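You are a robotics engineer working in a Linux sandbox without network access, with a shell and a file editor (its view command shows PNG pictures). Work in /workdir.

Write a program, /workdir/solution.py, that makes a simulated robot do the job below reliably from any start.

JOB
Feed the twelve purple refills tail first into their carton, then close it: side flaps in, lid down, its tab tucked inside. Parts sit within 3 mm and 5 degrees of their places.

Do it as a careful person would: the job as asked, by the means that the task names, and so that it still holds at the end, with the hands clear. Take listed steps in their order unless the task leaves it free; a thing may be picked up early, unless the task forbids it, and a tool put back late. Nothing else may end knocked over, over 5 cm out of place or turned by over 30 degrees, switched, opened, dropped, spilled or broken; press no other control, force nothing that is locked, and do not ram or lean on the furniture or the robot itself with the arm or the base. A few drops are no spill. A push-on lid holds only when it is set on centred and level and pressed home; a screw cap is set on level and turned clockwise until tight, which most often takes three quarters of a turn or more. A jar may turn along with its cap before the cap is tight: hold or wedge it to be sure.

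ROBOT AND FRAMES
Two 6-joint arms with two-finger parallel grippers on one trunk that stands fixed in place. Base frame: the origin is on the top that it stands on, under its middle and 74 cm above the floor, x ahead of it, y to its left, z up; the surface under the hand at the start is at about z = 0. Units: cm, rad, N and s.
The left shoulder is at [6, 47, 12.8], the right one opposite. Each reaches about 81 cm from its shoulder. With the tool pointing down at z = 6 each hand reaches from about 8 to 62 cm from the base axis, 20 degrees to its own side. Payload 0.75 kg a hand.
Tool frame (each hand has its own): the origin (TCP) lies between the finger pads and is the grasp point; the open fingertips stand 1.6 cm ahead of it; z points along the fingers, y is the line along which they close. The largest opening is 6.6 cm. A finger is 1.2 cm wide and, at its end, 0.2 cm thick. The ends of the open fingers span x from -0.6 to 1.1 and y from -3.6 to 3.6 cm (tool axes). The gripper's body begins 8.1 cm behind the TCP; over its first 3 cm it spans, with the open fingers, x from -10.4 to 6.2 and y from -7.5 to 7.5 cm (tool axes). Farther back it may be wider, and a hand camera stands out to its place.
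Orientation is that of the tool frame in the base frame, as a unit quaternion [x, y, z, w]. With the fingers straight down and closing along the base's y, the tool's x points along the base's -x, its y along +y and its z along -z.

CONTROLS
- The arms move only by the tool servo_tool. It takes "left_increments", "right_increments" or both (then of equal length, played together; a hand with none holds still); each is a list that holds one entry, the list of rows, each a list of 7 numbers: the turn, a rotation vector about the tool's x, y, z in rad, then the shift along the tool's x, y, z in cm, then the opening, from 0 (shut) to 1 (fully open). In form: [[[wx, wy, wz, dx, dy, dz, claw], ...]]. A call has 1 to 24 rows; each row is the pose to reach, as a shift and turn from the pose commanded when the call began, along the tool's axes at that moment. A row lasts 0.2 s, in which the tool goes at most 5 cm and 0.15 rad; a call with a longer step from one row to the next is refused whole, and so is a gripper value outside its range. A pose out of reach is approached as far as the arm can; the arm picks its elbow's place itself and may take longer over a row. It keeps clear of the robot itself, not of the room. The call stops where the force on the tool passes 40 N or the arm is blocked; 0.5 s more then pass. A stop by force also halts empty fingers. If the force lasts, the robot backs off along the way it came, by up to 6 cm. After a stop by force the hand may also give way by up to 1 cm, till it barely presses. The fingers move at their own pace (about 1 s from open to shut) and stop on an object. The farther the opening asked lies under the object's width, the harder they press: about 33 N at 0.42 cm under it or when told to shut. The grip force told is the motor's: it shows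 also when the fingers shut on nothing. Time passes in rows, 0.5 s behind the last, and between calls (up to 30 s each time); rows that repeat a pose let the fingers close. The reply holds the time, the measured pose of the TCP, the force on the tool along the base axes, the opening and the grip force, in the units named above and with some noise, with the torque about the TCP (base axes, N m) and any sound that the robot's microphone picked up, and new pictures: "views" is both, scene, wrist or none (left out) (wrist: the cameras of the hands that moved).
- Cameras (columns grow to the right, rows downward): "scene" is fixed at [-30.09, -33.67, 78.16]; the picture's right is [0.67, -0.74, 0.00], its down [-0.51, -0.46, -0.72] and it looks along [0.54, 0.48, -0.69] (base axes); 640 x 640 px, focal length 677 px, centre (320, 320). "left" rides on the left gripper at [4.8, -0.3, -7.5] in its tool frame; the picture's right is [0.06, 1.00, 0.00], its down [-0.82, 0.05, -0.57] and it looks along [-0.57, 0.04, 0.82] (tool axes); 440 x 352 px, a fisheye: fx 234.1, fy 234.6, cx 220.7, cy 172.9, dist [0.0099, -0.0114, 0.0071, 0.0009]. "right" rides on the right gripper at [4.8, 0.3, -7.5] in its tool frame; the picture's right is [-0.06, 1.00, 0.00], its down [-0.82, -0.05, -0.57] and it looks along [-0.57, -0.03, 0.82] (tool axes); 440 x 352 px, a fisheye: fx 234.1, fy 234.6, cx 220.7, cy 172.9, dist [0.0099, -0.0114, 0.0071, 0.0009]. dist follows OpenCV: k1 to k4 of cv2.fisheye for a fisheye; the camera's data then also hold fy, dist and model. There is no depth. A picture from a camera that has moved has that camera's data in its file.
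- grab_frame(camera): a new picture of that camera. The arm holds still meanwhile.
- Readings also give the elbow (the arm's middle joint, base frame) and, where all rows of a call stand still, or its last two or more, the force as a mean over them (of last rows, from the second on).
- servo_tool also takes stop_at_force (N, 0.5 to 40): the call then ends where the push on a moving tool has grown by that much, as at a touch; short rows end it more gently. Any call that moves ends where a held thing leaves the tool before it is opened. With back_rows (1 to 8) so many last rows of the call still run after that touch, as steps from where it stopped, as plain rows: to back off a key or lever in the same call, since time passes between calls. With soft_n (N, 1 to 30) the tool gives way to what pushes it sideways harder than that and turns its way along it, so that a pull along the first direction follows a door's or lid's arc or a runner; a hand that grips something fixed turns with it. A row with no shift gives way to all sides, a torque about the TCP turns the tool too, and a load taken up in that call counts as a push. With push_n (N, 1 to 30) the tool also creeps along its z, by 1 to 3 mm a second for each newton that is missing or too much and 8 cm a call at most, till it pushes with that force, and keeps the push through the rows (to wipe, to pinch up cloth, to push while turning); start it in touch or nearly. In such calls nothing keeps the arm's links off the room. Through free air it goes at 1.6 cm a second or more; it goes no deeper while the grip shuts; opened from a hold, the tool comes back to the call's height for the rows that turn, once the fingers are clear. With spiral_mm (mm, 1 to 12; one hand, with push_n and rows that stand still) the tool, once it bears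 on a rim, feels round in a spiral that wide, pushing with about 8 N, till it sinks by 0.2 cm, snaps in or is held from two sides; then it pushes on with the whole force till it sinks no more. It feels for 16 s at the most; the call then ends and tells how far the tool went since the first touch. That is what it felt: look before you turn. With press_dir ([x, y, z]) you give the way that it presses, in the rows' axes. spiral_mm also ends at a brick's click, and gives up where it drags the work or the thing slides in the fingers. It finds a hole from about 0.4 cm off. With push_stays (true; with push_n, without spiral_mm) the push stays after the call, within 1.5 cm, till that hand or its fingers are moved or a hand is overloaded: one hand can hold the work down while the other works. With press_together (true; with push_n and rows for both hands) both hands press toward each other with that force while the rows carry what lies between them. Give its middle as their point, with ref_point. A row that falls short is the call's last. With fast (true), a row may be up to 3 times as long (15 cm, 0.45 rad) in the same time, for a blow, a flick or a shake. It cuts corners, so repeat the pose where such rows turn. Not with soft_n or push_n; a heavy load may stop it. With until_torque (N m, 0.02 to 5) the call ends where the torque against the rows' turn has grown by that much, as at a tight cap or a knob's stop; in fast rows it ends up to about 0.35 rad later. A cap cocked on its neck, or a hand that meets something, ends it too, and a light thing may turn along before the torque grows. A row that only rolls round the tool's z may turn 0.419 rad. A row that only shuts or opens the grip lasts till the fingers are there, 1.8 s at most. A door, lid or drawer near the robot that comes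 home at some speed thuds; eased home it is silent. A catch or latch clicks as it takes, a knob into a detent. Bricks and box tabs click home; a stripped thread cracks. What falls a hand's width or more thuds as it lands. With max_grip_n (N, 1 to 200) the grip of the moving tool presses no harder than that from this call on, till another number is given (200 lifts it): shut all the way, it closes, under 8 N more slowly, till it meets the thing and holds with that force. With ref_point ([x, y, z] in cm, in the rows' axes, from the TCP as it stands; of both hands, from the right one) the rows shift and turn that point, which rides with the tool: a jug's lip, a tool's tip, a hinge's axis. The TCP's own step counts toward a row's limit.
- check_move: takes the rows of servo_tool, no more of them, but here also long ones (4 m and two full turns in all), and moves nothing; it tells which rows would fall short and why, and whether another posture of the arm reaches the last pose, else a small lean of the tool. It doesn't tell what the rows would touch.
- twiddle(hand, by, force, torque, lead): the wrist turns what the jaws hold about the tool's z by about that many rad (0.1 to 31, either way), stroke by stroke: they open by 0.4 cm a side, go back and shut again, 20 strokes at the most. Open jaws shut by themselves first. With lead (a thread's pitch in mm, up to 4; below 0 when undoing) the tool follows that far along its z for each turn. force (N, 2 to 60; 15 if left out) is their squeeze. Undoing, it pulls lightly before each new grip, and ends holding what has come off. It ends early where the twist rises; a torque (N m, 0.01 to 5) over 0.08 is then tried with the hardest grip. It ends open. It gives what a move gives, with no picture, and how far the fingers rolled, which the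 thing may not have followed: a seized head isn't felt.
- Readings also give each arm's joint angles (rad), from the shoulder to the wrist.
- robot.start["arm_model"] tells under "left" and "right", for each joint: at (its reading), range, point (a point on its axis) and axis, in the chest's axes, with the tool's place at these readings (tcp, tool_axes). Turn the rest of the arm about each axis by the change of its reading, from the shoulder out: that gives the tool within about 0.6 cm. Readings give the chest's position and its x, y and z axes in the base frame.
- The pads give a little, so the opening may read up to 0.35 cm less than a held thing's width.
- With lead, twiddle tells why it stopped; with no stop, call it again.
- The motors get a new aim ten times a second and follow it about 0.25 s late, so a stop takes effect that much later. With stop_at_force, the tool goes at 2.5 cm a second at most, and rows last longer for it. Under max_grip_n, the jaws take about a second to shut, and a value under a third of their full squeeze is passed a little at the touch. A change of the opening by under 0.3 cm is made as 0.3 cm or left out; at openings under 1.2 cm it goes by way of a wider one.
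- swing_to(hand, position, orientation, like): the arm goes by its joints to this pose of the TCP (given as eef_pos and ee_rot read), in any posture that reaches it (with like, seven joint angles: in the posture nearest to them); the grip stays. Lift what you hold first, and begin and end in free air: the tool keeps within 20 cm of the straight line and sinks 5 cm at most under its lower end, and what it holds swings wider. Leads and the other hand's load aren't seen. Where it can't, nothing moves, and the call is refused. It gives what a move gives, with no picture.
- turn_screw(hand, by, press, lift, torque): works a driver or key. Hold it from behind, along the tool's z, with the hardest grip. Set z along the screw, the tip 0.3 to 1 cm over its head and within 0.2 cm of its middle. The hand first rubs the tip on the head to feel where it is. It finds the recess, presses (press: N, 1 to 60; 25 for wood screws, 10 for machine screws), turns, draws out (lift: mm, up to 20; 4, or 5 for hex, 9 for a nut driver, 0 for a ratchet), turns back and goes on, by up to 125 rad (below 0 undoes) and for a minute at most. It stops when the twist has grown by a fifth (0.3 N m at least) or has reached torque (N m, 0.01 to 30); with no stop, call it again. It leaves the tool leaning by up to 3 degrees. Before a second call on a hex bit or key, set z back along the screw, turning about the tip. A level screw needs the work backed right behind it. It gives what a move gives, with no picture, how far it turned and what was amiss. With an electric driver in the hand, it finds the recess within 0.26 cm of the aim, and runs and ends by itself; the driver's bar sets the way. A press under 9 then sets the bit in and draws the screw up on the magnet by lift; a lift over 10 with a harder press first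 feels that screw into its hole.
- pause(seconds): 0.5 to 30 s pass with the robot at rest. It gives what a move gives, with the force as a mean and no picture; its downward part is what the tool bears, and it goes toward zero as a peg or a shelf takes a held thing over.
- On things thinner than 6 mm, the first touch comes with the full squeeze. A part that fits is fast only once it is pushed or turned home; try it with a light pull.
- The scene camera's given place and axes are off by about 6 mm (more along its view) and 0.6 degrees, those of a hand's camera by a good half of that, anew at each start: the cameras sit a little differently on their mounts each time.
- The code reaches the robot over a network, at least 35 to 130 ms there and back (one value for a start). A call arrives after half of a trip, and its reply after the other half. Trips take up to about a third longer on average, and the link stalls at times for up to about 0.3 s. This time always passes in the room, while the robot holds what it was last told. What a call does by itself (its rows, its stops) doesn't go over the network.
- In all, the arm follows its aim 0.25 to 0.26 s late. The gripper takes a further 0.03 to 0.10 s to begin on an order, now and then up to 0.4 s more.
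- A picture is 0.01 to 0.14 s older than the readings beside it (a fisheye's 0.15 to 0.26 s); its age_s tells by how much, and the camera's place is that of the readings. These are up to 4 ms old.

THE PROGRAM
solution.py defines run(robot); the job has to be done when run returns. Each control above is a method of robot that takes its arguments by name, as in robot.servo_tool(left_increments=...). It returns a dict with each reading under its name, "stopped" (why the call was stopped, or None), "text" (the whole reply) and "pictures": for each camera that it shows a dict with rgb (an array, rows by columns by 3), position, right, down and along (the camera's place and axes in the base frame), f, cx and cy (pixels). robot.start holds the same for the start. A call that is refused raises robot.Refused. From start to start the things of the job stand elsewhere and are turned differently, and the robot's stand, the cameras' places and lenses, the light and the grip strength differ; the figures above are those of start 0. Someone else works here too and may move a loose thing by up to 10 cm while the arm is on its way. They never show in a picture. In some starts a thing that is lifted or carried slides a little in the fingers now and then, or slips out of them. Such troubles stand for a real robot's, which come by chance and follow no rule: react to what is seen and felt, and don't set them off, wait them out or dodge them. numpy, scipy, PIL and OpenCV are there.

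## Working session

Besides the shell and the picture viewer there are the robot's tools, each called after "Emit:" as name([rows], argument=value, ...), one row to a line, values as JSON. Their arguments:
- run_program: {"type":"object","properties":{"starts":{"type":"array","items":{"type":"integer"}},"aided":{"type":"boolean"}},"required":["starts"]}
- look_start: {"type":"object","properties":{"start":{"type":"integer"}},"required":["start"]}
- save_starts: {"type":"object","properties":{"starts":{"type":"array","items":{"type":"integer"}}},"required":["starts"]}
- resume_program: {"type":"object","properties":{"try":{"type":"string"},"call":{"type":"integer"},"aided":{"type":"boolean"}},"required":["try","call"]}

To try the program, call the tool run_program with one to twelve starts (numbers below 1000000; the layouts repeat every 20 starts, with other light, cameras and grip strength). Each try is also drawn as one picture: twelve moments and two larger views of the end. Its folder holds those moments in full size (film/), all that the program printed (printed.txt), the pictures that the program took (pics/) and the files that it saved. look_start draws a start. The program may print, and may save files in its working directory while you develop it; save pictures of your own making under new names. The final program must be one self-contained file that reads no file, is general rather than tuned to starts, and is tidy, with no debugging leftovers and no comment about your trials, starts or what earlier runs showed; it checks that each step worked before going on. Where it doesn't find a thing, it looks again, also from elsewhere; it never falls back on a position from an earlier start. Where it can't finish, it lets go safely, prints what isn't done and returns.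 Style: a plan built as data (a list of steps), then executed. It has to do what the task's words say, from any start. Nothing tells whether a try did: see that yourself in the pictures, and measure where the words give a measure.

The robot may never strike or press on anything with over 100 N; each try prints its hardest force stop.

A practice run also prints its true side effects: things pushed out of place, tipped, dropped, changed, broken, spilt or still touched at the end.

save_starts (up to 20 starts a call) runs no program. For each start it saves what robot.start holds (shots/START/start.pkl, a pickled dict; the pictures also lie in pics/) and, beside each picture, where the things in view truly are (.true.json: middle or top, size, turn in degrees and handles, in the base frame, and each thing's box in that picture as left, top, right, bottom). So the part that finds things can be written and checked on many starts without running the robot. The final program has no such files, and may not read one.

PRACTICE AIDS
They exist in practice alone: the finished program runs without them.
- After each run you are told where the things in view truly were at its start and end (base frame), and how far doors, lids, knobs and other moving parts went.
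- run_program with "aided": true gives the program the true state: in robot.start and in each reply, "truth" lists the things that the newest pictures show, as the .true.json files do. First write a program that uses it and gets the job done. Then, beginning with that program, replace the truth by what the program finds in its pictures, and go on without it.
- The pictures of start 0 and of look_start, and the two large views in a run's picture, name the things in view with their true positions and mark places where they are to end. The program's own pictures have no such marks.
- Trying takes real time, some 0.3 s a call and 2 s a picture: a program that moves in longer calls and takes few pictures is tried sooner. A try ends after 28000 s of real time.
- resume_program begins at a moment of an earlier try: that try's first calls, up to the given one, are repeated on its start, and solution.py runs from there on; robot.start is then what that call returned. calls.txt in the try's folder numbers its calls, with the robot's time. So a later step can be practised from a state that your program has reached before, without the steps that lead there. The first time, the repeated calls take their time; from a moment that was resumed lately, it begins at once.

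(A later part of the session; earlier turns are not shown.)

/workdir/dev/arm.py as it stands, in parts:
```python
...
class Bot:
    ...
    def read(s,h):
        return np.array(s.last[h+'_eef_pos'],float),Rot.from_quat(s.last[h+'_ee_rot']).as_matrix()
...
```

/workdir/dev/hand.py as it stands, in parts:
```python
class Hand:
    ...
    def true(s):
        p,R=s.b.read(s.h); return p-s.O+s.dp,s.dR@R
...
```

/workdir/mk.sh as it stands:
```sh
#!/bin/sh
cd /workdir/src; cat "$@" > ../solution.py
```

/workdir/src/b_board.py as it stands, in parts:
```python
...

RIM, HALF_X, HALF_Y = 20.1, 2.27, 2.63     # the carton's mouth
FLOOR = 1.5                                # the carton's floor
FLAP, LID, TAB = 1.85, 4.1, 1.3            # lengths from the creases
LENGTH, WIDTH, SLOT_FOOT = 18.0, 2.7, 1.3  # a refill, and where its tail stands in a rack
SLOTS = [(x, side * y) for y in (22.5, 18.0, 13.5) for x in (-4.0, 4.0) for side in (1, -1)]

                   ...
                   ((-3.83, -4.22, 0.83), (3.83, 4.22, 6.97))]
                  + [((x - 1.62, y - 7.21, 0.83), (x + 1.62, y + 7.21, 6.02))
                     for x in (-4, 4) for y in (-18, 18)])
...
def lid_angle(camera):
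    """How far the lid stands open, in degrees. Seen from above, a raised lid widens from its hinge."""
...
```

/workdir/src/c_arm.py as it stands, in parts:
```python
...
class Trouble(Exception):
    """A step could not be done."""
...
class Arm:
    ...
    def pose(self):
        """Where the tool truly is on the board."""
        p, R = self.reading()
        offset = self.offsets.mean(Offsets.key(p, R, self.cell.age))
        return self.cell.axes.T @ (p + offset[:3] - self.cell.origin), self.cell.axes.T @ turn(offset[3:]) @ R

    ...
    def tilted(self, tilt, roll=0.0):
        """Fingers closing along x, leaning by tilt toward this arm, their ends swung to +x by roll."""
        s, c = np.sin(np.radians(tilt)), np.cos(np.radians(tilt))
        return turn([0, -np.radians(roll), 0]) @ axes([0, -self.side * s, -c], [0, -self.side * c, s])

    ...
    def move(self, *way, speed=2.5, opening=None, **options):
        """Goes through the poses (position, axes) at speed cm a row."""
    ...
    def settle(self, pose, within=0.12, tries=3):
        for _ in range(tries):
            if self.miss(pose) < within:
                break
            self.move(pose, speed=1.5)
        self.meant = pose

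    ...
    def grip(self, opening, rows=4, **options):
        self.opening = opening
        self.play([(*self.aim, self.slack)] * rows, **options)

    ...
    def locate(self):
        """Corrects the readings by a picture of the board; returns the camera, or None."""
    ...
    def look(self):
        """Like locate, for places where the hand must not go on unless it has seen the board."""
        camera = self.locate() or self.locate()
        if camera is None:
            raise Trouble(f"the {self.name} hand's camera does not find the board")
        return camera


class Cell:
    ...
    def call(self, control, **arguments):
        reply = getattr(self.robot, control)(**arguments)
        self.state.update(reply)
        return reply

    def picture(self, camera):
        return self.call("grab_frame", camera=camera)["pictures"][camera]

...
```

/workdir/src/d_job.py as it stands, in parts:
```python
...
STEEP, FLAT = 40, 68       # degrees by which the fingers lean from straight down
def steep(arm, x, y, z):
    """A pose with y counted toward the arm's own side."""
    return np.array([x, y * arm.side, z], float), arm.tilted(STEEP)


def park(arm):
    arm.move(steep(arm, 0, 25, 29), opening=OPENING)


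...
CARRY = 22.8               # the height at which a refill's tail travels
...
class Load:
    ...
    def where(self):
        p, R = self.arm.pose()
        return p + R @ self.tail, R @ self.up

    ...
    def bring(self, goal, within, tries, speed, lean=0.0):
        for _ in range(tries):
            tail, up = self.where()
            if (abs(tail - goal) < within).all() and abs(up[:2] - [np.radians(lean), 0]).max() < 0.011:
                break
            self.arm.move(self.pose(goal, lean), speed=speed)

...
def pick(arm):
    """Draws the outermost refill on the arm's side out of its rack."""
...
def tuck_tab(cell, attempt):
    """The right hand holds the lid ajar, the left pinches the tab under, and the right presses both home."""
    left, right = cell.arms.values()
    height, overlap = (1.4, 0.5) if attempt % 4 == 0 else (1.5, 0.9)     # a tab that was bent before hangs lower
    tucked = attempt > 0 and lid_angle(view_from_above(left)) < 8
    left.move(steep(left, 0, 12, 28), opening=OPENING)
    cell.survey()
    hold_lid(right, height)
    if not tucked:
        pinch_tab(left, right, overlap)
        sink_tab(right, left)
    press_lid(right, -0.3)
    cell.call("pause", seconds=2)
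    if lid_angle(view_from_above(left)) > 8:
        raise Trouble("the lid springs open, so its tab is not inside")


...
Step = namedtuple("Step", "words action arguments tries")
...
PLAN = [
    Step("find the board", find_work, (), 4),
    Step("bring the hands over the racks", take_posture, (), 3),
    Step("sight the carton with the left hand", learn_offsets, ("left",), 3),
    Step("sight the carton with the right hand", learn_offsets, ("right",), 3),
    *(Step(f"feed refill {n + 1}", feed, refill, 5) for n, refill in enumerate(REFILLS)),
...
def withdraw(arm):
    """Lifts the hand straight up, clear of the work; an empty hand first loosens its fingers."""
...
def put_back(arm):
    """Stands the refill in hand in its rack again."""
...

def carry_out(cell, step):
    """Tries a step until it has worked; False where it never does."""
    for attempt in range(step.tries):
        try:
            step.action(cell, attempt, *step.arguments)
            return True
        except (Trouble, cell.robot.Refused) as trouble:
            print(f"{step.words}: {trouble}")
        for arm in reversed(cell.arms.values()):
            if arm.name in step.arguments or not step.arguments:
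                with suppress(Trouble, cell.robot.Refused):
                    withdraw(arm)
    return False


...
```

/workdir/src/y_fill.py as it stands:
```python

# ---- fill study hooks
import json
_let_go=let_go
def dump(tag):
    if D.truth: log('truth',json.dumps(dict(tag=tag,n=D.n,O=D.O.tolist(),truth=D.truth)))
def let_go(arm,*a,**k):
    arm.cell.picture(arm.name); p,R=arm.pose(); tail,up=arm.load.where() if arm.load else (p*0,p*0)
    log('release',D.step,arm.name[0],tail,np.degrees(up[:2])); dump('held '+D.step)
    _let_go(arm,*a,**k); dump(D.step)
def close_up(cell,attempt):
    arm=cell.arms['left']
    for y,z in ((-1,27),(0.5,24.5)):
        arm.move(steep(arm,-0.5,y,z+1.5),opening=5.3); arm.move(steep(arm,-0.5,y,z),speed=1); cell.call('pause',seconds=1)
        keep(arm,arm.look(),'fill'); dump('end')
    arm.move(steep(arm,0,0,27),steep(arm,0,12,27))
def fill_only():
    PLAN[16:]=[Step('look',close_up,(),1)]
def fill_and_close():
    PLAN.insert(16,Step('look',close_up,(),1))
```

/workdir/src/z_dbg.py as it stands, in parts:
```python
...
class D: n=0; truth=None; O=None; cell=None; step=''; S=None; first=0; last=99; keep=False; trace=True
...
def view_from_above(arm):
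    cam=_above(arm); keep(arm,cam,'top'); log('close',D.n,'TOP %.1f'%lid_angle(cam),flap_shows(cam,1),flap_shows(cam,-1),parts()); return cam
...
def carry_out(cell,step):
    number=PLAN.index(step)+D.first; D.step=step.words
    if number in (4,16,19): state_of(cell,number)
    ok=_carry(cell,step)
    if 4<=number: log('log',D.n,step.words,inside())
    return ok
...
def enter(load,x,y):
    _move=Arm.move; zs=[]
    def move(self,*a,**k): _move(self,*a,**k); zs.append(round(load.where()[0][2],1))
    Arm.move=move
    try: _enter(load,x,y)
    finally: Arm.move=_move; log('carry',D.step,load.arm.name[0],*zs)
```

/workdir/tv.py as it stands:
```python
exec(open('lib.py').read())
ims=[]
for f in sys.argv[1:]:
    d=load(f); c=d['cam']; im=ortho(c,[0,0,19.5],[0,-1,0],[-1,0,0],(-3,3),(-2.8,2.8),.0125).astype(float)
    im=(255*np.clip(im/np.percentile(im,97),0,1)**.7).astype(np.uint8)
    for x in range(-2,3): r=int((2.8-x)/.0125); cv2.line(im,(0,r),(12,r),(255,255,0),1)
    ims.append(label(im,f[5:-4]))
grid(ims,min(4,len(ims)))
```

```bash
cd /workdir && python3 tv.py $(ls runs/098_start1021/*fill.pkl | sed -n '2p;4p;6p;10p') $(ls runs/098_start1384/*fill.pkl | sed -n '2p;4p;6p;10p'); python3 fc.py steps runs/098_start1021 runs/098_start1384 | cut -c1-200
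```

```text
098_start1021
  1 t-0-1 -1.7L1/3+1
  2 t-0+1 -1.5R0/3+5 -1.7L0/3+2
  3 t-0+0 -1.0L0/4-1 -1.5R-1/3+5 -1.7L1/3+2
  4 t-0+1 -0.7R3/3+0 -1.1L0/2+2 -1.5R1/2+2 -1.8L0/2+4
  5 t-0-1 -0.5L3/4+0 -0.8R1/3+0 -1.1L2/2+2 -1.5R-1/2+2 -1.8L2/2+4
  6 t-0+1 -0.2R2/4+6 -0.4L2/4+2 -0.8R2/3+0 -1.1L1/2+3 -1.5R0/2+2 -1.8L1/2+4
  7 t-0+0 0.2L2/5-6 -0.2R2/4+5 -0.5L3/4+1 -0.8R2/4+0 -1.1L1/3+2 -1.5R0/2+2 -1.8L1/2+4
  8 t-0+0 0.4R1/5+2 0.0L2/5-2 -0.2R2/4+2 -0.5L3/4+1 -0.8R2/4+0 -1.1L1/3+2 -1.5R0/2+1 -1.8L1/2+4
  9 t+0-1 0.6L3/5+1 0.2R1/5+4 0.0L3/5-1 -0.3R2/4+0 -0.5L3/4+1 -0.8R1/4-1 -1.1L2/3+1 -1.5R-1/3+1 -1.8L2/2+4
  10 t+0+1 0.8R2/5+0 0.4L2/4+0 0.1R3/3+1 -0.1L2/3+2 -0.4R3/3+1 -0.6L2/2+1 -0.9R3/2+0 -1.2L1/2+5 -1.6R0/1-2 -1.8L1/1+8
  11 t+0+0 1.9R2/2+1 1.7L2/2+0 1.4R3/3+0 1.1L2/3+0 0.9R3/3+0 0.6L2/4+0 0.4R3/4+0 0.1L1/4+1 -0.3R0/4+2 -0.6L2/4+0 -0.8R3/5+0
  12 t+0+0 1.9R2/1+3 1.7L2/2+0 1.4R3/2+1 1.2L2/3+0 0.9R3/3+1 0.7L2/4+0 0.4R3/4+0 0.1L2/4-1 -0.2R0/4+0 -0.5L3/4+0 -0.8R3/4-1 -1.1L1/5+8
098_start1384
  1 t+0-1 -1.7L2/3+0
  2 t-0+1 -1.5R3/3+1 -1.7L1/3+2
  3 t-0-1 -1.2L3/4+0 -1.6R2/3+1 -1.8L3/3+2
  4 t-0+1 -1.0R1/4+5 -1.2L1/4+1 -1.6R3/3+2 -1.8L1/3+1
  5 t-0+0 -0.5L3/5+0 -0.9R0/4+5 -1.2L2/4+0 -1.5R3/3+1 -1.8L2/3+0
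  6 t+0+1 -0.3R3/4+1 -0.6L2/4+0 -1.0R1/4+3 -1.2L2/4+2 -1.5R3/3+1 -1.8L1/3+1
  7 t+0+0 0.0L0/6-3 -0.4R2/5+1 -0.6L3/4+0 -1.0R0/4+2 -1.2L2/4+2 -1.5R3/3+1 -1.8L2/3+1
  8 t+0+1 0.3R1/5+4 0.0L-1/5-2 -0.4R3/5+1 -0.6L2/4+0 -1.0R1/4+3 -1.2L1/4+2 -1.5R3/3+1 -1.7L1/3+1
  9 t+0+0 0.6L-1/5-1 0.2R2/5+3 -0.1L0/5+1 -0.5R3/5+1 -0.7L2/4-1 -1.0R1/4-1 -1.3L2/3+0 -1.5R3/3-1 -1.8L2/2+1
  10 t+0+1 0.8R3/5+0 0.3L1/4-4 0.2R3/3-3 -0.3L-1/3-2 -0.6R4/3+0 -0.8L2/3+0 -1.1R3/3-2 -1.3L2/2+0 -1.6R4/2+0 -1.8L1/1+3
  11 t+0+1 1.7L2/2+0 1.4R3/3+6 1.1L0/4-1 0.8R3/4+0 0.6L2/4+0 0.3R3/5+1 0.1L2/5+0 -0.2R3/6+0 -0.4L2/6+1 -0.7R1/6-5
  12 t+0+1 2.0R3/1+3 1.8L2/1+0 1.5R3/2+3 1.2L1/2-3 1.0R3/3+0 0.7L2/3+0 0.4R3/4+0 0.2L2/4+0 -0.1R3/4+0 -0.3L2/5+0 -0.6R3/5-1 -0.8L2/5+1
```

View /workdir/v/a.png

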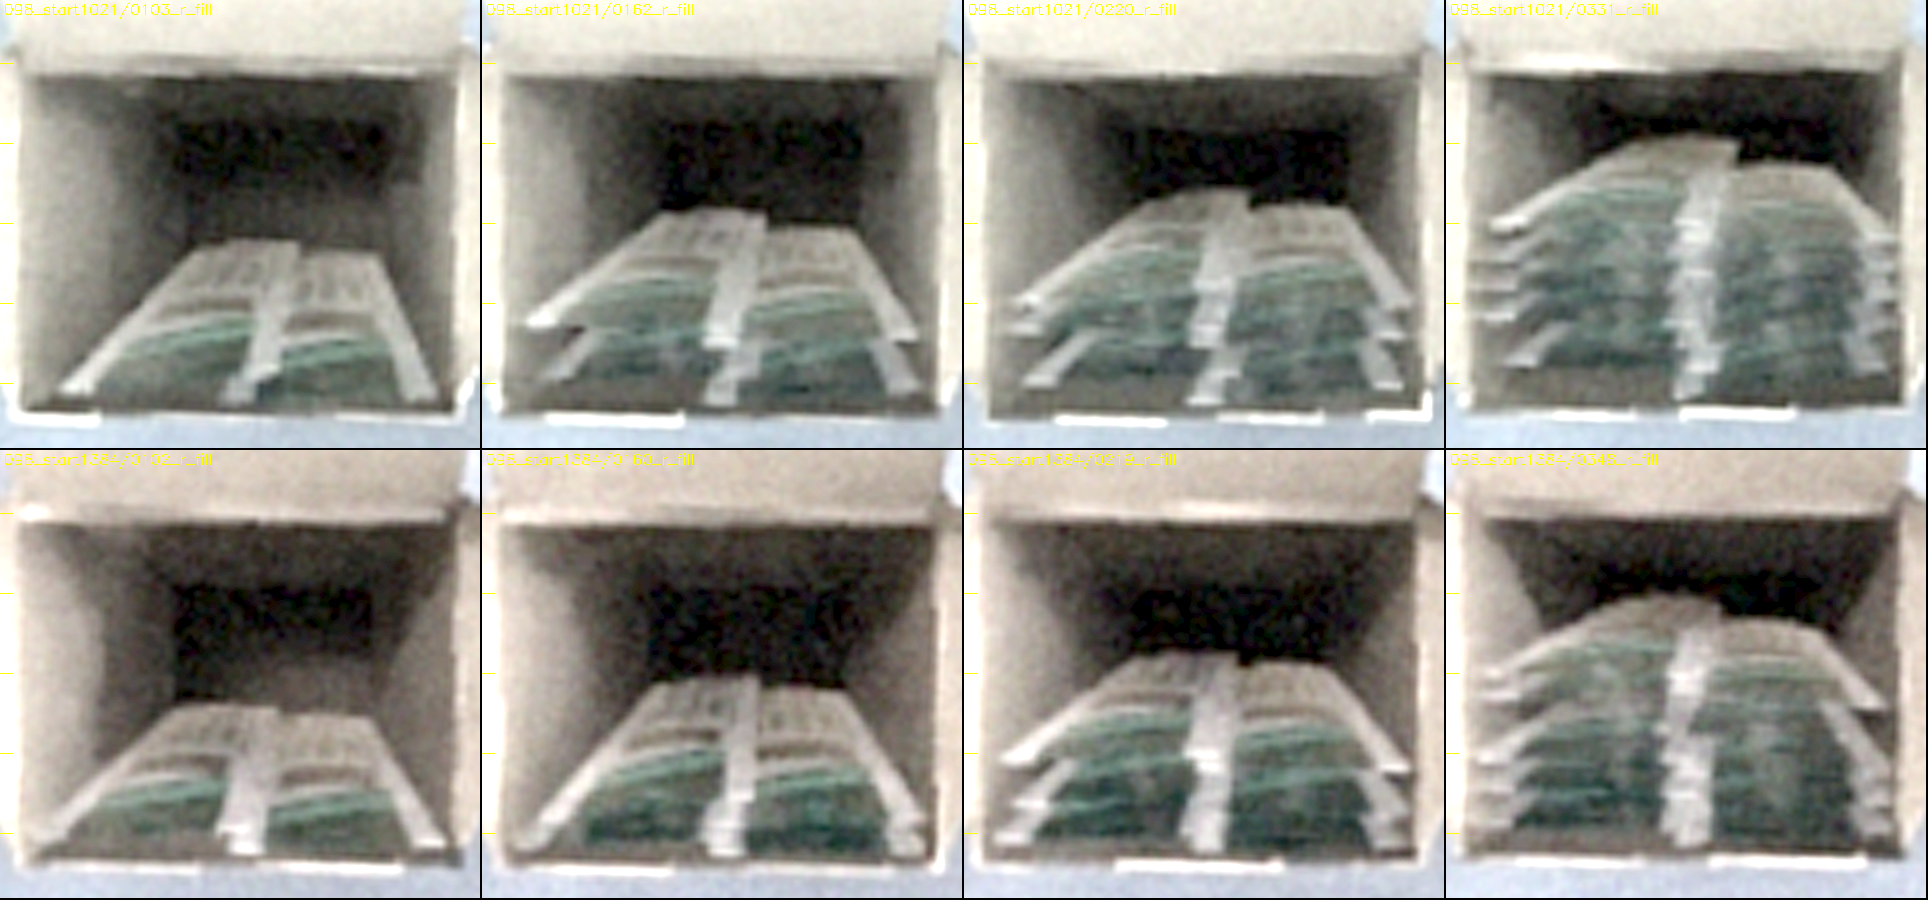

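```bash
cd /workdir && for f in src/e5[4-9].py src/e6*.py src/e7[01].py; do echo "== $f $(wc -l <$f) $(stat -c %y $f | cut -c12-16): $(grep -h '^#\|^XS\|^HANDS\|^GRASP\|^def ' $f | cut -c1-110 | sed 's/def //; s/(.*//' | tr '\n' ';' | cut -c1-330)"; done; cat src/e67.py
```

```text
== src/e54.py 12 09:17: cycles;
== src/e55.py 21 09:21: leans;see;glide;trial;carry_out;
== src/e56.py 67 09:28: GRASP=19.2; DEPTH=20.55-GRASP; SIDE=1.22; VEE=0.0;_pose;approach;aim_tail;lower;_lg;let_go;run;XS=[1.85-.69*;plan;put_back;rock;
== src/e57.py 7 09:34: choose;
== src/e58.py 85 09:52: GRASP=19.35; DEPTH=20.55-GRASP; SIDE=1.18; VEE=0.0;_pose;pick;approach;aim_tail;lower;_lg;feed;run;XS=[-1.6+.675*;plan;put_back;
== src/e59.py 15 10:01: probe;
== src/e60.py 19 10:07: peer;XS=[-1.55+.45*n for n in range;
== src/e61.py 127 10:18: GRASP=19.35; SIDE=1.14; THICK=.41;_pose;skew;pick;line_offset;gauge;approach;watch;steady;edge;lower;_lg;feed;run;XS=[-1.68+.70*;put_back;
== src/e62.py 25 10:28: joint_test;gauge_test;put_back;
== src/e62a.py 1 10:28: 
== src/e63.py 21 10:37: profile_test;
== src/e64.py 70 10:45: GRASP=19.35; SIDE=1.14;pick;watch;led;stroke;lower;_lg;feed;XS=[1.775-.66*;put_back;
== src/e65.py 77 11:00: GRASP=19.35; SIDE=1.14;pick;led;way;stroke;lower;_lg;feed;XS=[1.405-.645*;goals;put_back;
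== src/e66.py 86 11:18: GRASP=19.35; SIDE=1.14;pick;led;way;error;badness;stroke;lower;_lg;feed;XS=[1.50,1.21,.77]+[.53-.65*;goals;put_back;
== src/e67.py 95 11:26: GRASP=19.35; SIDE=1.14;pick;led;way;error;stroke;lower;true_tail;_lg;feed;XS=[1.50,1.22,.81]+[.56-.65*;goals;put_back;
== src/e68.py 94 12:04: GRASP=19.35;pick;led;way;error;stroke;note;lower;_lg;feed;goals;put_back;tip_back;
== src/e69.py 15 12:16: show;
== src/e70.py 88 12:29: GRASP=19.35;pick;led;way;error;stroke;note;lower;_lg;feed;XS=[1.58,1.45,1.02,.88,.40,.26,-.26,-.40,-.88,-1.02,-1.52,-1.66];goal_of;put_back;carry_out;
== src/e71.py 108 12:43: GRASP=19.35;pick;led;way;error;stroke;note;lower;_lg;feed;XS=[-1.02,-.92,-.38,-.28,.28,.38,.92,1.02,1.55,1.65,-1.55,-1.65]; LEAN=2.0;HANDS=['left','right']*5+['right','left'];goal_of;put_back;rods;leans;see;throw;carry_out;
GRASP=19.35; SIDE=1.14
def pick(arm):
    slot = next((slot for slot in arm.cell.slots if slot[1] * arm.side > 0), None)
    x, y = slot[0], abs(slot[1])
    over, head = steep(arm, x, y + 0.85, 22.3), steep(arm, x, y + 0.85, GRASP)
    arm.move(steep(arm, x, y, 26), over, opening=2.6)
    arm.cell.survey()
    arm.look()
    arm.settle(over, 0.3, 1)
    arm.move(head, speed=1.2)
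    arm.settle(head, 0.15, 2)
    arm.look()
    arm.grip(0, 5)
    arm.load = Load(arm, slot)
    p, R = arm.pose()
    arm.load.depth = SLOT_FOOT+LENGTH-(p+R@TIP)[2]
    arm.cell.slots.remove(slot)
    arm.move((p + [0, 0, 6], R), speed=1.2)
def led(arm,pose):
    p,R=arm.as_read(*pose); lead=np.mean(arm.leads[-5:],0)
    return p+lead[:3],turn(lead[3:])@R
Goal=namedtuple('Goal','x y z lean twist push go')
def way(load,g):
    arm=load.arm; out=-arm.side
    goal=np.array([g.x+BIAS[arm.name],g.y*out,g.z]); room=np.clip(g.x+1.92,-.1,.9); less=np.clip((.9-room)*1.5,0,1.3)
    def at(t,u,short=0):
        tail=goal+[-room*t-short*(1-t),-.3*out*t,4.5*u]; p,R=load.pose([0,0,0],g.lean-less*t); Z=turn([0,0,np.radians(g.twist)*out])
        return tail+Z@p,Z@R
    return goal,at,room
def error(load,g):
    goal,at,_=way(load,g); return load.where()[0]-goal,np.degrees(turn_of(load.arm.pose()[1]@at(0,0)[1].T))
def stroke(load,g,prev,short):
    arm=load.arm; goal,at,room=way(load,g); slack=DEAD_BAND*[-1,1,1,1,-1,-1]
    rows=[]
    if prev is not None:
        was=way(load,prev)[1]; rows=([was(1,0),was(1.2,0),was(1,.5)] if room>.8 else [was(0,.5,.1),was(0,1,.1),was(1.2,1)])
        a,b=rows[-1][0],at(1,1)[0]; k=2+int(abs(a-b)[1]/.25)
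        rows+=[(a+(b-a)*(i+1)/k,at(1,1)[1]) for i in range(k)]+[at(1,1)]*2
    rows+=[at(t,t,short) for t in (.8,.6,.4,.2,0,0,0)]
    arm.play([(*led(arm,r),slack) for r in rows])
    p,R=arm.reading(); arm.leads.append(np.r_[arm.aim[0]-p,turn_of(arm.aim[1]@R.T)])
def lower(load,n):
    arm=load.arm; out=-arm.side; mouth=load.where()[0][0]; G=goals(n); prev=None
    first=not hasattr(arm,'leads'); trial=Goal(-.6,.5,5.5,2.,0,0,0); g=trial if first else G[0]
    arm.move(load.pose([mouth,.6*out*np.sign(g.y),17],.5),way(load,g)[1](1,1),speed=1)
    if first:
        p,R=arm.reading(); arm.leads=[np.r_[arm.aim[0]-p,turn_of(arm.aim[1]@R.T)]]
        for i in range(4): stroke(load,trial,prev,0); arm.leads=arm.leads[i==0:]; prev=trial
        arm.locate()
    for g in G:
        reached=-9; ends=[]
        for i in range(20):
            short=0 if not g.push else .11 if reached>-.03 else .09-.004*i+.06*(i==0)
            stroke(load,g,prev,short); prev=g
            for look in (0,1):
                ends[i:]=[arm.reading()]; e,off=error(load,g)
                reached=max(true_tail(load,r)[0] for r in ends)-way(load,g)[0][0]
                bad=max(abs(e[1])/(.05 if g.y>1.05 else .07),abs(e[2])/.3,abs(off).max()/.35,(-e[0]/.13 if g.push else abs(e[0])/.1 if n<11 else abs(e[0])/.04)) if g.go else 0
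                good=bad<1+.06*i and (reached>-.03 or not g.push)
                if look or not (good or i==0): break
                arm.locate(); dump('stroke %s'%D.step[12:]); tail,up=load.where(); e,off=error(load,g)
                log('creep',D.step[12:],arm.name[0],('go' if g.go else 'push')+str(i),way(load,g)[0],e+[0,0,0],off,tail+9*up,'max %.2f'%(max(true_tail(load,r)[0] for r in ends)-way(load,g)[0][0]))
            log('all',D.step[12:],arm.name[0],i,e+[short,0,0],off)
            if good: break
def true_tail(load,reading):
    arm=load.arm; cell=arm.cell; p,R=reading; offset=arm.offsets.mean(Offsets.key(p,R,cell.age))
    return cell.axes.T@(p+offset[:3]-cell.origin+turn(offset[3:])@R@load.tail)
def _lg(arm, tight):
    arm.load = None
    arm.grip(0.6)
    p, R = arm.pose()
    arm.move((p + [-.1, 0, 2.0], R), speed=1)
    arm.move(steep(arm, -.3, 0, 26.5),opening=5.3)
    keep(arm,arm.locate() or arm.camera(),'fill')
    arm.move(steep(arm, 0, 12, 27))
_let_go=_lg
def feed(cell, attempt, hand, n):
    arm = cell.arms[hand]; other,=[a for a in cell.arms.values() if a is not arm]
    if abs(other.pose()[0][1]) < 22: park(other)
    if arm.load is None: pick(arm)
    enter(arm.load, max(-1.85,min(-.2,XS[n]-.7)), -0.6 * arm.side)
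    lower(arm.load, n)
    let_go(arm, False)
BIAS={'left':-.02,'right':.07}
XS=[1.50,1.22,.81]+[.56-.65*((n-2)//2)+.24*(1-n%2) for n in range(3,12)]
SHORT=[.5,.5,.5,.35,0,.35,0,.35,0,.2,0,0]
def goals(n):
    G=[]; y=1.02 if n%2 else 1.1; slope=.042
    if n in (1,3): G.append(Goal(XS[n-1]-.41+4*slope,-.6,5.5,1.5,0,True,False))
    if n and n%2==0: G.append(Goal(XS[n-1]-.41+2.2*slope,y,3.7,1.5,0,True,n>2))
    if SHORT[n] or n==11: G.append(Goal(XS[n]-SHORT[n],y,[4.4,4.1,4.1][n] if n<3 else 3.7,2.9 if n<3 else 1.5+2*SHORT[n],0,False,True))
    return G
PLAN[4:16]=[Step(f"feed refill {n + 1}", feed, (("left","right","right","left")[n%4], n), 3) for n in range(12)]
def put_back(arm): pass
fill_only()
```

```bash
cd /workdir && ls runs/050*; cat runs/050*/printed.txt | head -30; tail -25 runs/050*/calls.txt | cut -c1-200; diff <(sed -n '/^def put_back/,/^def carry/p' runs/050*/solution.py) <(sed -n '/^def put_back/,/^def carry/p' src/d_job.py); tail -12 runs/050*/solution.py | cut -c1-200
```

```text
calls.txt
carry.txt
film
film.png
held.txt
locate.txt
log.txt
pics
printed.txt
release.txt
solution.py
state_4_28.txt
truth.txt
feed refill 8: the refill's tail has caught at the mouth
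feed refill 8: the refill's tail has caught at the mouth
feed refill 8: the refill's tail has caught at the mouth
feed refill 8: the refill's tail has caught at the mouth
feed refill 8: the refill's tail has caught at the mouth
Not done: feed refill 8; feed refill 9; feed refill 10; feed refill 11; feed refill 12; look
lef 112.1 lid 119.6 rig 118.1 tuc 12 [2. 0.]
353 415.7 s servo_tool
354 416.0 s grab_frame
355 416.5 s grab_frame
356 417.6 s servo_tool
357 418.6 s servo_tool
358 419.7 s servo_tool
359 420.7 s servo_tool
360 421.6 s servo_tool
361 423.6 s servo_tool
362 424.8 s servo_tool
363 426.3 s servo_tool
364 427.7 s servo_tool
365 428.9 s servo_tool
366 430.2 s servo_tool
367 432.8 s servo_tool
368 436.4 s servo_tool
369 437.3 s servo_tool
370 438.3 s servo_tool
371 439.3 s servo_tool
372 440.2 s servo_tool
373 441.2 s servo_tool
374 442.2 s servo_tool
375 445.1 s servo_tool
376 446.7 s servo_tool
377 449.5 s servo_tool
    mouth, low, out = load.where()[0][0], max(x - 0.45, -2.0), np.sign(y)
    middle = mouth + (low - mouth) * (0.5 if low < mouth else 0.3)
    arm.move(load.pose([mouth, 0.9 * out, 17]), load.pose([middle, 1.05 * out, 14]),
             load.pose([low, 1.15 * out, 8]), load.pose([low, 1.15 * out, height + 0.9], LEAN), speed=0.8)
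    arm.locate()
    load.bring([max(x - 0.3, -2.0), 1.2 * out, height], [0.25, 0.2, 0.3], 3, 0.4, LEAN)
    arm.creep(load.tail, [max(x - 0.3, -2.0), SIDE*out])
    arm.creep(load.tail, [x, SIDE*out])
_lg=let_go
def let_go(arm,tight): _lg(arm,False)
PLAN[4:16]=[Step(f"feed refill {n + 1}", feed, (("left","right")[n%2], max(-1.9,min(-0.2,1.73-0.69*(n//2)-0.7)), 1.73-0.69*(n//2), 5.6 if n<4 else 5.1), 5) for n in range(12)]
fill_only()
```

```bash
cd /workdir && ls runs/050*/film; tail -3 runs/050*/held.txt; tail -3 runs/050*/carry.txt; tail -4 runs/050*/locate.txt; python3 - <<'E'
import cv2,glob
f=sorted(glob.glob('/workdir/runs/050*/film/*'))
ims=[cv2.imread(x) for x in f[-3:]]
print([i.shape for i in ims])
import numpy as np
cv2.imwrite('/workdir/v/a.png',np.hstack([cv2.resize(i,(500,500)) for i in ims]))
E
```

```text
00_0s.png
01_29s.png
02_57s.png
03_87s.png
04_120s.png
05_158s.png
06_215s.png
07_254s.png
08_319s.png
09_368s.png
10_401s.png
11_449s.png
341 feed refill 8 r mouth [ 0.   -0.25 -0.07] 90 w 0.15 33N
355 feed refill 8 r mouth [-0.03 -0.36 -0.07] 89 w 0.15 33N
368 feed refill 8 r low [ 0.17  4.74 -5.56] 90 w 0.15 33N
feed refill 8 r 22.7 23.1 21.5 20.9 20.8 19.5 19.5
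feed refill 8 r 22.8 23.2 21.5 20.9 20.9 20.7 21.1 20.8 20.9 19.5 19.5
feed refill 8 r 22.8 22.8 21.7 20.9 20.8 20.7 21.0 21.0 19.5 19.5
[319] r feed refill 8  [-1.42 -0.01 38.72] jump [0.01 0.01 0.  ] [-0.  0.  0.]
[331] r feed refill 8  [-1.75 -0.07 38.44] jump [0.01 0.01 0.  ] [-0. -0.  0.]
[341] r feed refill 8  [-1.96 -0.23 38.43] jump [ 0.01 -0.   -0.  ] [-0. -0.  0.]
[355] r feed refill 8  [-1.91 -0.04 38.62] jump [0.01 0.   0.  ] [0. 0. 0.]
[(400, 640, 3), (400, 640, 3), (400, 640, 3)]
```

View /workdir/v/a.png

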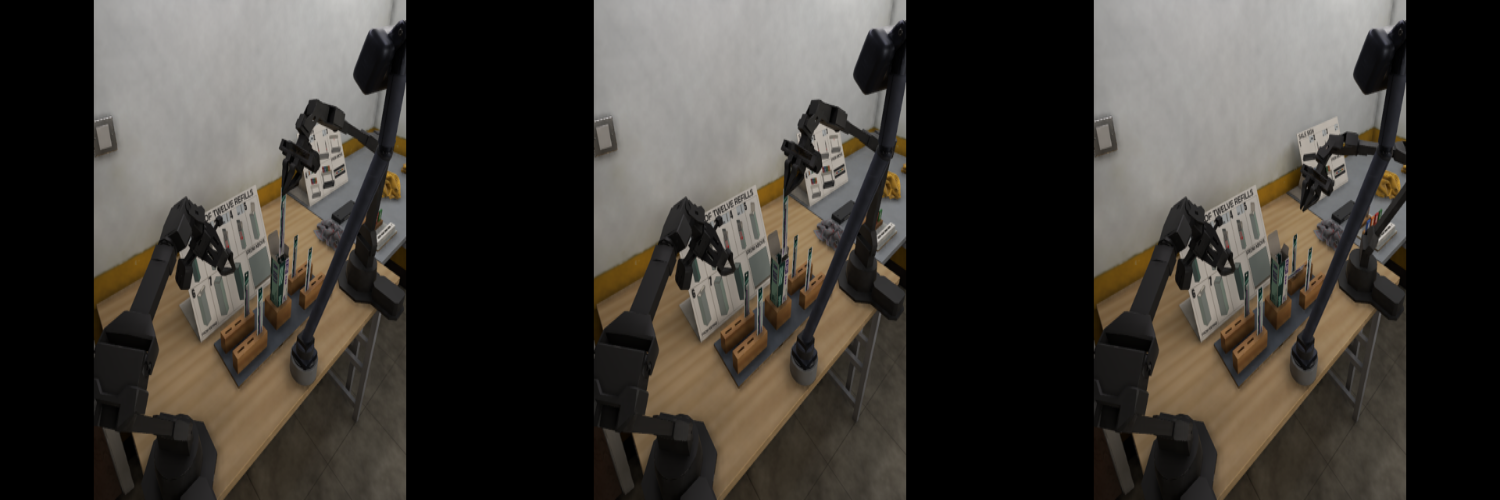

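```bash
cd /workdir && python3 - <<'E'
import re
p='src/d_job.py'; s=open(p).read()
old=s[s.index('def put_back(arm):'):s.index('def carry_out(cell, step):')]
new='''def put_back(arm):
    """Stands the refill in hand in its rack again. The fingers open only once its tail is in the slot."""
    load = arm.load
    here, (x, y) = load.where()[0], load.slot
    arm.move(*(load.pose([*spot, CARRY]) for spot in ((-1, here[1]), (-1, 7 * arm.side), (x, y))))
    for aside in (0, 0.15, -0.15, 0.3, -0.3, 0.45, -0.45):
        arm.move(load.pose([x + aside, y, RACK + 1.5]), speed=1.2)
        arm.locate()
        load.bring([x + aside, y, RACK + 0.7], [0.1, 0.15, 0.4], 6, 0.6)
        arm.move(load.pose([x + aside, y, RACK - 1.5]), speed=0.4)
        if load.where()[0][2] < RACK - 0.8:
            arm.move(load.pose([x, y, SLOT_FOOT + 0.5]), speed=0.5)
            arm.load = None
            break
    withdraw(arm)


'''
s=s.replace(old,new)
s=s.replace('''    if lid_angle(view_from_above(left)) > 8:
        raise Trouble("the lid springs open, so its tab is not inside")''','''    if lid_angle(view_from_above(left)) > 4:
        raise Trouble("the lid does not stay down, so its tab is not home")''')
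s=s.replace("lid_angle(view_from_above(left)) < 8","lid_angle(view_from_above(left)) < 10")
open(p,'w').write(s)
p='src/b_board.py'; s=open(p).read()
s=s.replace('''RIM, HALF_X, HALF_Y = 20.1, 2.27, 2.63     # the carton's mouth
FLOOR = 1.5                                # the carton's floor
FLAP, LID, TAB = 1.85, 4.1, 1.3            # lengths from the creases
LENGTH, WIDTH, SLOT_FOOT = 18.0, 2.7, 1.3  # a refill, and where its tail stands in a rack
''','''RIM, HALF_X = 20.1, 2.27                   # the carton's mouth
LID, TAB = 4.1, 1.3                        # lengths from the creases
LENGTH = 18.0                              # of a refill
RACK, SLOT_FOOT = 6.02, 1.3                # a rack's top, and the floor of its slots
''').replace("y + 7.21, 6.02))","y + 7.21, RACK))")
open(p,'w').write(s)
E
grep -n "FLOOR\|HALF_Y\|WIDTH\|FLAP\b" src/a_geo.py src/b_board.py src/c_arm.py src/d_job.py src/z_dbg.py src/y_fill.py
cat > src/e74.py <<'E'
def trial(cell,attempt):
    for hand in ('left','right','left','right'):
        arm=cell.arms[hand]
        pick(arm); enter(arm.load,-.2,-.6*arm.side); withdraw(arm); put_back(arm)
        cell.picture('scene'); print(hand,arm.load is None,[(t['centre'],t['tilt']) for t in D.truth if t['name']=='purple ink refill' and abs(t['centre'][1])>20 and t['centre'][1]*arm.side>0])
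        arm.load=None; park(arm)
PLAN[4:]=[Step('trial',trial,(),1)]
E
./mk.sh a_geo.py b_board.py c_arm.py d_job.py z_dbg.py e74.py
```

```text
(no output)
```

Emit:
run_program(starts=[1021], aided=true)

```text
start 1021: the program ran to its end; ended at 250 s after 187 calls; force stops 0; side effects: none; picture: runs/104_start1021/film.png
truly, at the start (base frame, cm): purple ink refill middle [14.8, 14.0, 10.3], turned 180.0 degrees; purple ink refill middle [22.8, 14.0, 10.3], turned 180.0 degrees; purple ink refill middle [14.8, 18.5, 10.3], turned 180.0 degrees; purple ink refill middle [22.8, 18.5, 10.3], turned 180.0 degrees; purple ink refill middle [14.8, 23.0, 10.3], turned 180.0 degrees; purple ink refill middle [22.8, 23.0, 10.3], turned 180.0 degrees; purple ink refill middle [14.8, -13.0, 10.3], turned 180.0 degrees; purple ink refill middle [22.8, -13.0, 10.3], turned 180.0 degrees; purple ink refill middle [14.8, -17.5, 10.3], turned 180.0 degrees; purple ink refill middle [22.8, -17.5, 10.3], turned 180.0 degrees; purple ink refill middle [14.8, -22.0, 10.3], turned 180.0 degrees; purple ink refill middle [22.8, -22.0, 10.3], turned 180.0 degrees; purple ink carton tuck tab middle [23.4, 0.5, 24.1], turned to 12.0 degrees (shut 100.0, open 0.0); purple ink carton lid middle [22.0, 0.5, 21.7], turned to 122.0 degrees (shut 0.0, open 150.0); purple ink carton left flap middle [19.0, 3.6, 21.1], turned to 112.0 degrees (shut 0.0, open 140.0); purple ink carton right flap middle [19.0, -2.7, 21.0], turned to 118.0 degrees (shut 0.0, open 140.0)
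truly, at the end (base frame, cm): purple ink refill middle [14.8, 14.0, 10.3], turned 164.0 degrees; purple ink refill middle [22.8, 14.0, 10.3], turned 164.0 degrees; purple ink refill middle [15.1, 18.5, 10.3], turned 180.0 degrees; purple ink refill middle [22.8, 18.5, 10.3], turned 165.0 degrees; purple ink refill middle [0.4, 21.1, 0.2], turned -8.0 degrees; purple ink refill middle [22.8, 23.0, 10.3], turned 165.0 degrees; purple ink refill middle [14.8, -13.0, 10.3], turned 160.0 degrees; purple ink refill middle [22.8, -13.0, 10.3], turned 160.0 degrees; purple ink refill middle [14.8, -17.5, 10.3], turned 160.0 degrees; purple ink refill middle [22.8, -17.5, 10.3], turned 160.0 degrees; purple ink refill middle [14.8, -22.1, 10.3], turned 158.0 degrees; purple ink refill middle [22.9, -22.0, 10.3], turned -1.0 degrees; purple ink carton right flap middle [19.0, -2.7, 21.0], turned to 118.0 degrees (shut 0.0, open 140.0); purple ink carton left flap middle [19.0, 3.6, 21.1], turned to 112.0 degrees (shut 0.0, open 140.0); purple ink carton tuck tab middle [23.4, 0.5, 24.2], turned to 12.0 degrees (shut 100.0, open 0.0); purple ink carton lid middle [22.0, 0.5, 21.7], turned to 121.0 degrees (shut 0.0, open 150.0)
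truly, parts that move: purple ink carton tuck tab turns from 100 (shut) to 0 (open) degrees: 12 at the start, 12 to 12 on the way, 12 at the end; purple ink carton lid turns from 0 (shut) to 150 (open) degrees: 122 at the start, 121 to 122 on the way, 121 at the end; purple ink carton left flap turns from 0 (shut) to 140 (open) degrees: 112 at the start, 112 to 112 on the way, 112 at the end; purple ink carton right flap turns from 0 (shut) to 140 (open) degrees: 118 at the start, 118 to 118 on the way, 118 at the end
left False [([14.7, 21.8, 30.2], 90), ([22.8, 23.0, 10.3], 90)]
right True [([14.7, -22.1, 10.3], 90), ([22.8, -22.0, 10.3], 90)]
left True [([0.4, 21.1, 0.2], 180), ([22.8, 23.0, 10.3], 90)]
right True [([14.8, -22.1, 10.3], 90), ([22.9, -22.0, 10.3], 90)]
Done: twelve refills are in the carton, and it is closed.
lef 112 lid 121 rig 118 tuc 12 [2.1 0. ]
```

```bash
cd /workdir && cat runs/104*/held.txt; grep trial runs/104*/locate.txt | head -24 | cut -c1-150; python3 - <<'E'
import json,glob,numpy as np
for f in sorted(glob.glob('/workdir/runs/104*/pics/*left.true.json'))[:20]:
    d=json.load(open(f)); print(f[-22:],[(t['centre'],t['tilt'],t['yaw']) for t in d['things'] if t['name']=='purple ink refill' and t['centre'][2]>10.5])
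E
```

```text
41 trial l mouth [ 0.05 -0.15 -0.07] 89 w 0.19 33N
118 trial r mouth [-0.02  0.06 -0.11] 89 w 0.15 33N
147 trial l mouth [ 0.03 -0.08 -0.14] 90 w 0.15 34N
174 trial r mouth [ 0.07  0.09 -0.14] 90 w 0.15 33N
[30] l trial  [-4.02 23.1  22.43] jump [ 0.05 -0.03 -0.05] [0.1 0.  0.1]
[34] l trial  [-3.93 23.04 17.69] jump [-0.07 -0.07  0.08] [-0.1 -0.1 -0. ]
[41] l trial  [-0.27 -0.26 38.06] jump [-0.01 -0.01 -0.  ] [ 0.  0. -0.]
[50] l trial  [-3.88 23.23 24.09] jump [ 0.01 -0.   -0.  ] [ 0.1 -0.   0. ]
[59] l trial  [-4.07 23.4  22.37] jump [ 0.02  0.01 -0.  ] [ 0.  -0.   0.1]
[63] l trial  [-4.4  23.62 22.53] jump [-0.02  0.01 -0.  ] [ 0.   0.1 -0. ]
[70] l trial  [-3.79 23.49 22.32] jump [-0.02 -0.    0.01] [ 0.  0. -0.]
[79] l trial  [-4.54 23.52 22.81] jump [ 0.02 -0.    0.  ] [ 0. -0.  0.]
[88] l trial  [-3.74 23.62 22.31] jump [ 0.01 -0.01  0.  ] [-0. -0.  0.]
[94] l trial  [-4.72 23.67 22.51] jump [-0.  0. -0.] [ 0.  0. -0.]
[106] r trial  [ -4.06 -22.84  22.56] jump [0.03 0.07 0.09] [ 0.1 -0.2 -0.1]
[111] r trial  [ -4.16 -22.77  17.94] jump [-0.18  0.11  0.05] [-0.   0.1  0.2]
[118] r trial  [-0.23  0.53 38.13] jump [-0.03  0.   -0.02] [-0.1  0.1  0.1]
[127] r trial  [ -4.11 -23.07  24.22] jump [0.   0.   0.02] [ 0.1 -0.  -0.1]
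[137] l trial  [ 4.06 22.96 22.5 ] jump [ 0.1  -0.07  0.08] [-0.4  0.1 -0.1]
[140] l trial  [ 4.02 23.14 18.13] jump [ 0.07  0.02 -0.  ] [-0.   0.   0.1]
[147] l trial  [-0.29 -0.13 38.33] jump [-0.02  0.   -0.01] [ 0.1  0.  -0. ]
[153] l trial  [ 4.07 23.1  24.11] jump [0.01 0.   0.  ] [-0.  -0.1  0.1]
[163] r trial  [  3.74 -23.02  22.11] jump [-0.09  0.08 -0.07] [-0.2  0.3  0.1]
[167] r trial  [  3.93 -23.    18.06] jump [0.02 0.07 0.02] [-0.  0.  0.]
[174] r trial  [-0.34  0.29 38.18] jump [-0.01  0.01 -0.  ] [-0. -0.  0.]
[180] r trial  [  4.01 -23.14  24.05] jump [ 0.01 -0.02 -0.01] [-0.   0.1 -0. ]
```

```bash
cd /workdir && python3 - <<'E'
p='src/d_job.py'; s=open(p).read()
old=s[s.index('    for aside in (0, 0.15'):s.index('    withdraw(arm)\n\n\ndef carry_out')]
new='''    for dx, dy in ((0, 0), (0, 0.3), (0, -0.3), (0.2, 0), (-0.2, 0), (0, 0.6), (0, -0.6)):
        arm.move(load.pose([x + dx, y + dy, RACK + 3]), speed=1.2)
        arm.locate()
        load.bring([x + dx, y + dy, RACK + 0.7], [0.1, 0.12, 0.4], 6, 0.6)
        arm.move(load.pose([x + dx, y + dy, RACK - 1.5]), speed=0.4)
        if load.where()[0][2] < RACK - 0.8:
            arm.move(load.pose([x, y, SLOT_FOOT + 0.5]), speed=0.5)
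            arm.load = None
            break
'''
s=s.replace(old,new); open(p,'w').write(s)
E
cat > src/e75.py <<'E'
def trial(cell,attempt):
    arm=cell.arms['left']; x,y=-4.0,22.5
    A=np.array([.858,0,1.637])
    def at(d,z):
        R=arm.tilted(STEEP); return np.array([x,y+1.35-d,z])-R@A,R
    arm.move(steep(arm,x,y+4,24),opening=2.0); arm.look()
    for z,ds in ((18.3,(-.2,0,.15,.3,.5,.8,1.3)),(16.0,(-.2,0,.1,.2,.3,.4,.5,.6,.7,.85,1.0,1.3)),(12,(-.2,0,.1,.2,.3,.4,.5,.6,.7,.85,1.0,1.3))):
        arm.move(at(-1,z),speed=1,opening=1.6); arm.locate(); arm.settle(at(-.6,z),.1)
        for d in ds:
            arm.move(at(d,z),speed=.3); arm.settle(at(d,z),.08,2)
            arm.grip(0,8,max_grip_n=4); w=[cell.call('pause',seconds=.5)['left_grip_width'] for i in range(2)]
            arm.locate(); p,R=arm.pose(); a=p+R@A
            T=[t for t in D.truth if t['name']=='purple ink refill' and abs(t['centre'][0]-14.8)<1 and t['centre'][1]>21]
            print('z %.1f d %.2f x %.2f'%(a[2],y+1.35-a[1],a[0]),w,'%.1fN'%cell.state['left_gripper_force'],[(t['centre'],t['tilt'],t['yaw']) for t in T])
            arm.grip(1.6,5)
        arm.move(at(-1,z),speed=1)
    arm.move(steep(arm,x,y+6,24))
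PLAN[2:]=[Step('trial',trial,(),1)]
E
./mk.sh a_geo.py b_board.py c_arm.py d_job.py z_dbg.py e75.py; head -3 runs/098_start1021/held.txt
```

```text
42 feed refill 1 l mouth [ 0.03 -0.12 -0.15] 90 w 0.06 33N
83 feed refill 2 r mouth [ 0.01  0.12 -0.2 ] 89 w 0.06 33N
120 feed refill 3 l mouth [ 0.05 -0.13 -0.13] 90 w 0.06 33N
```

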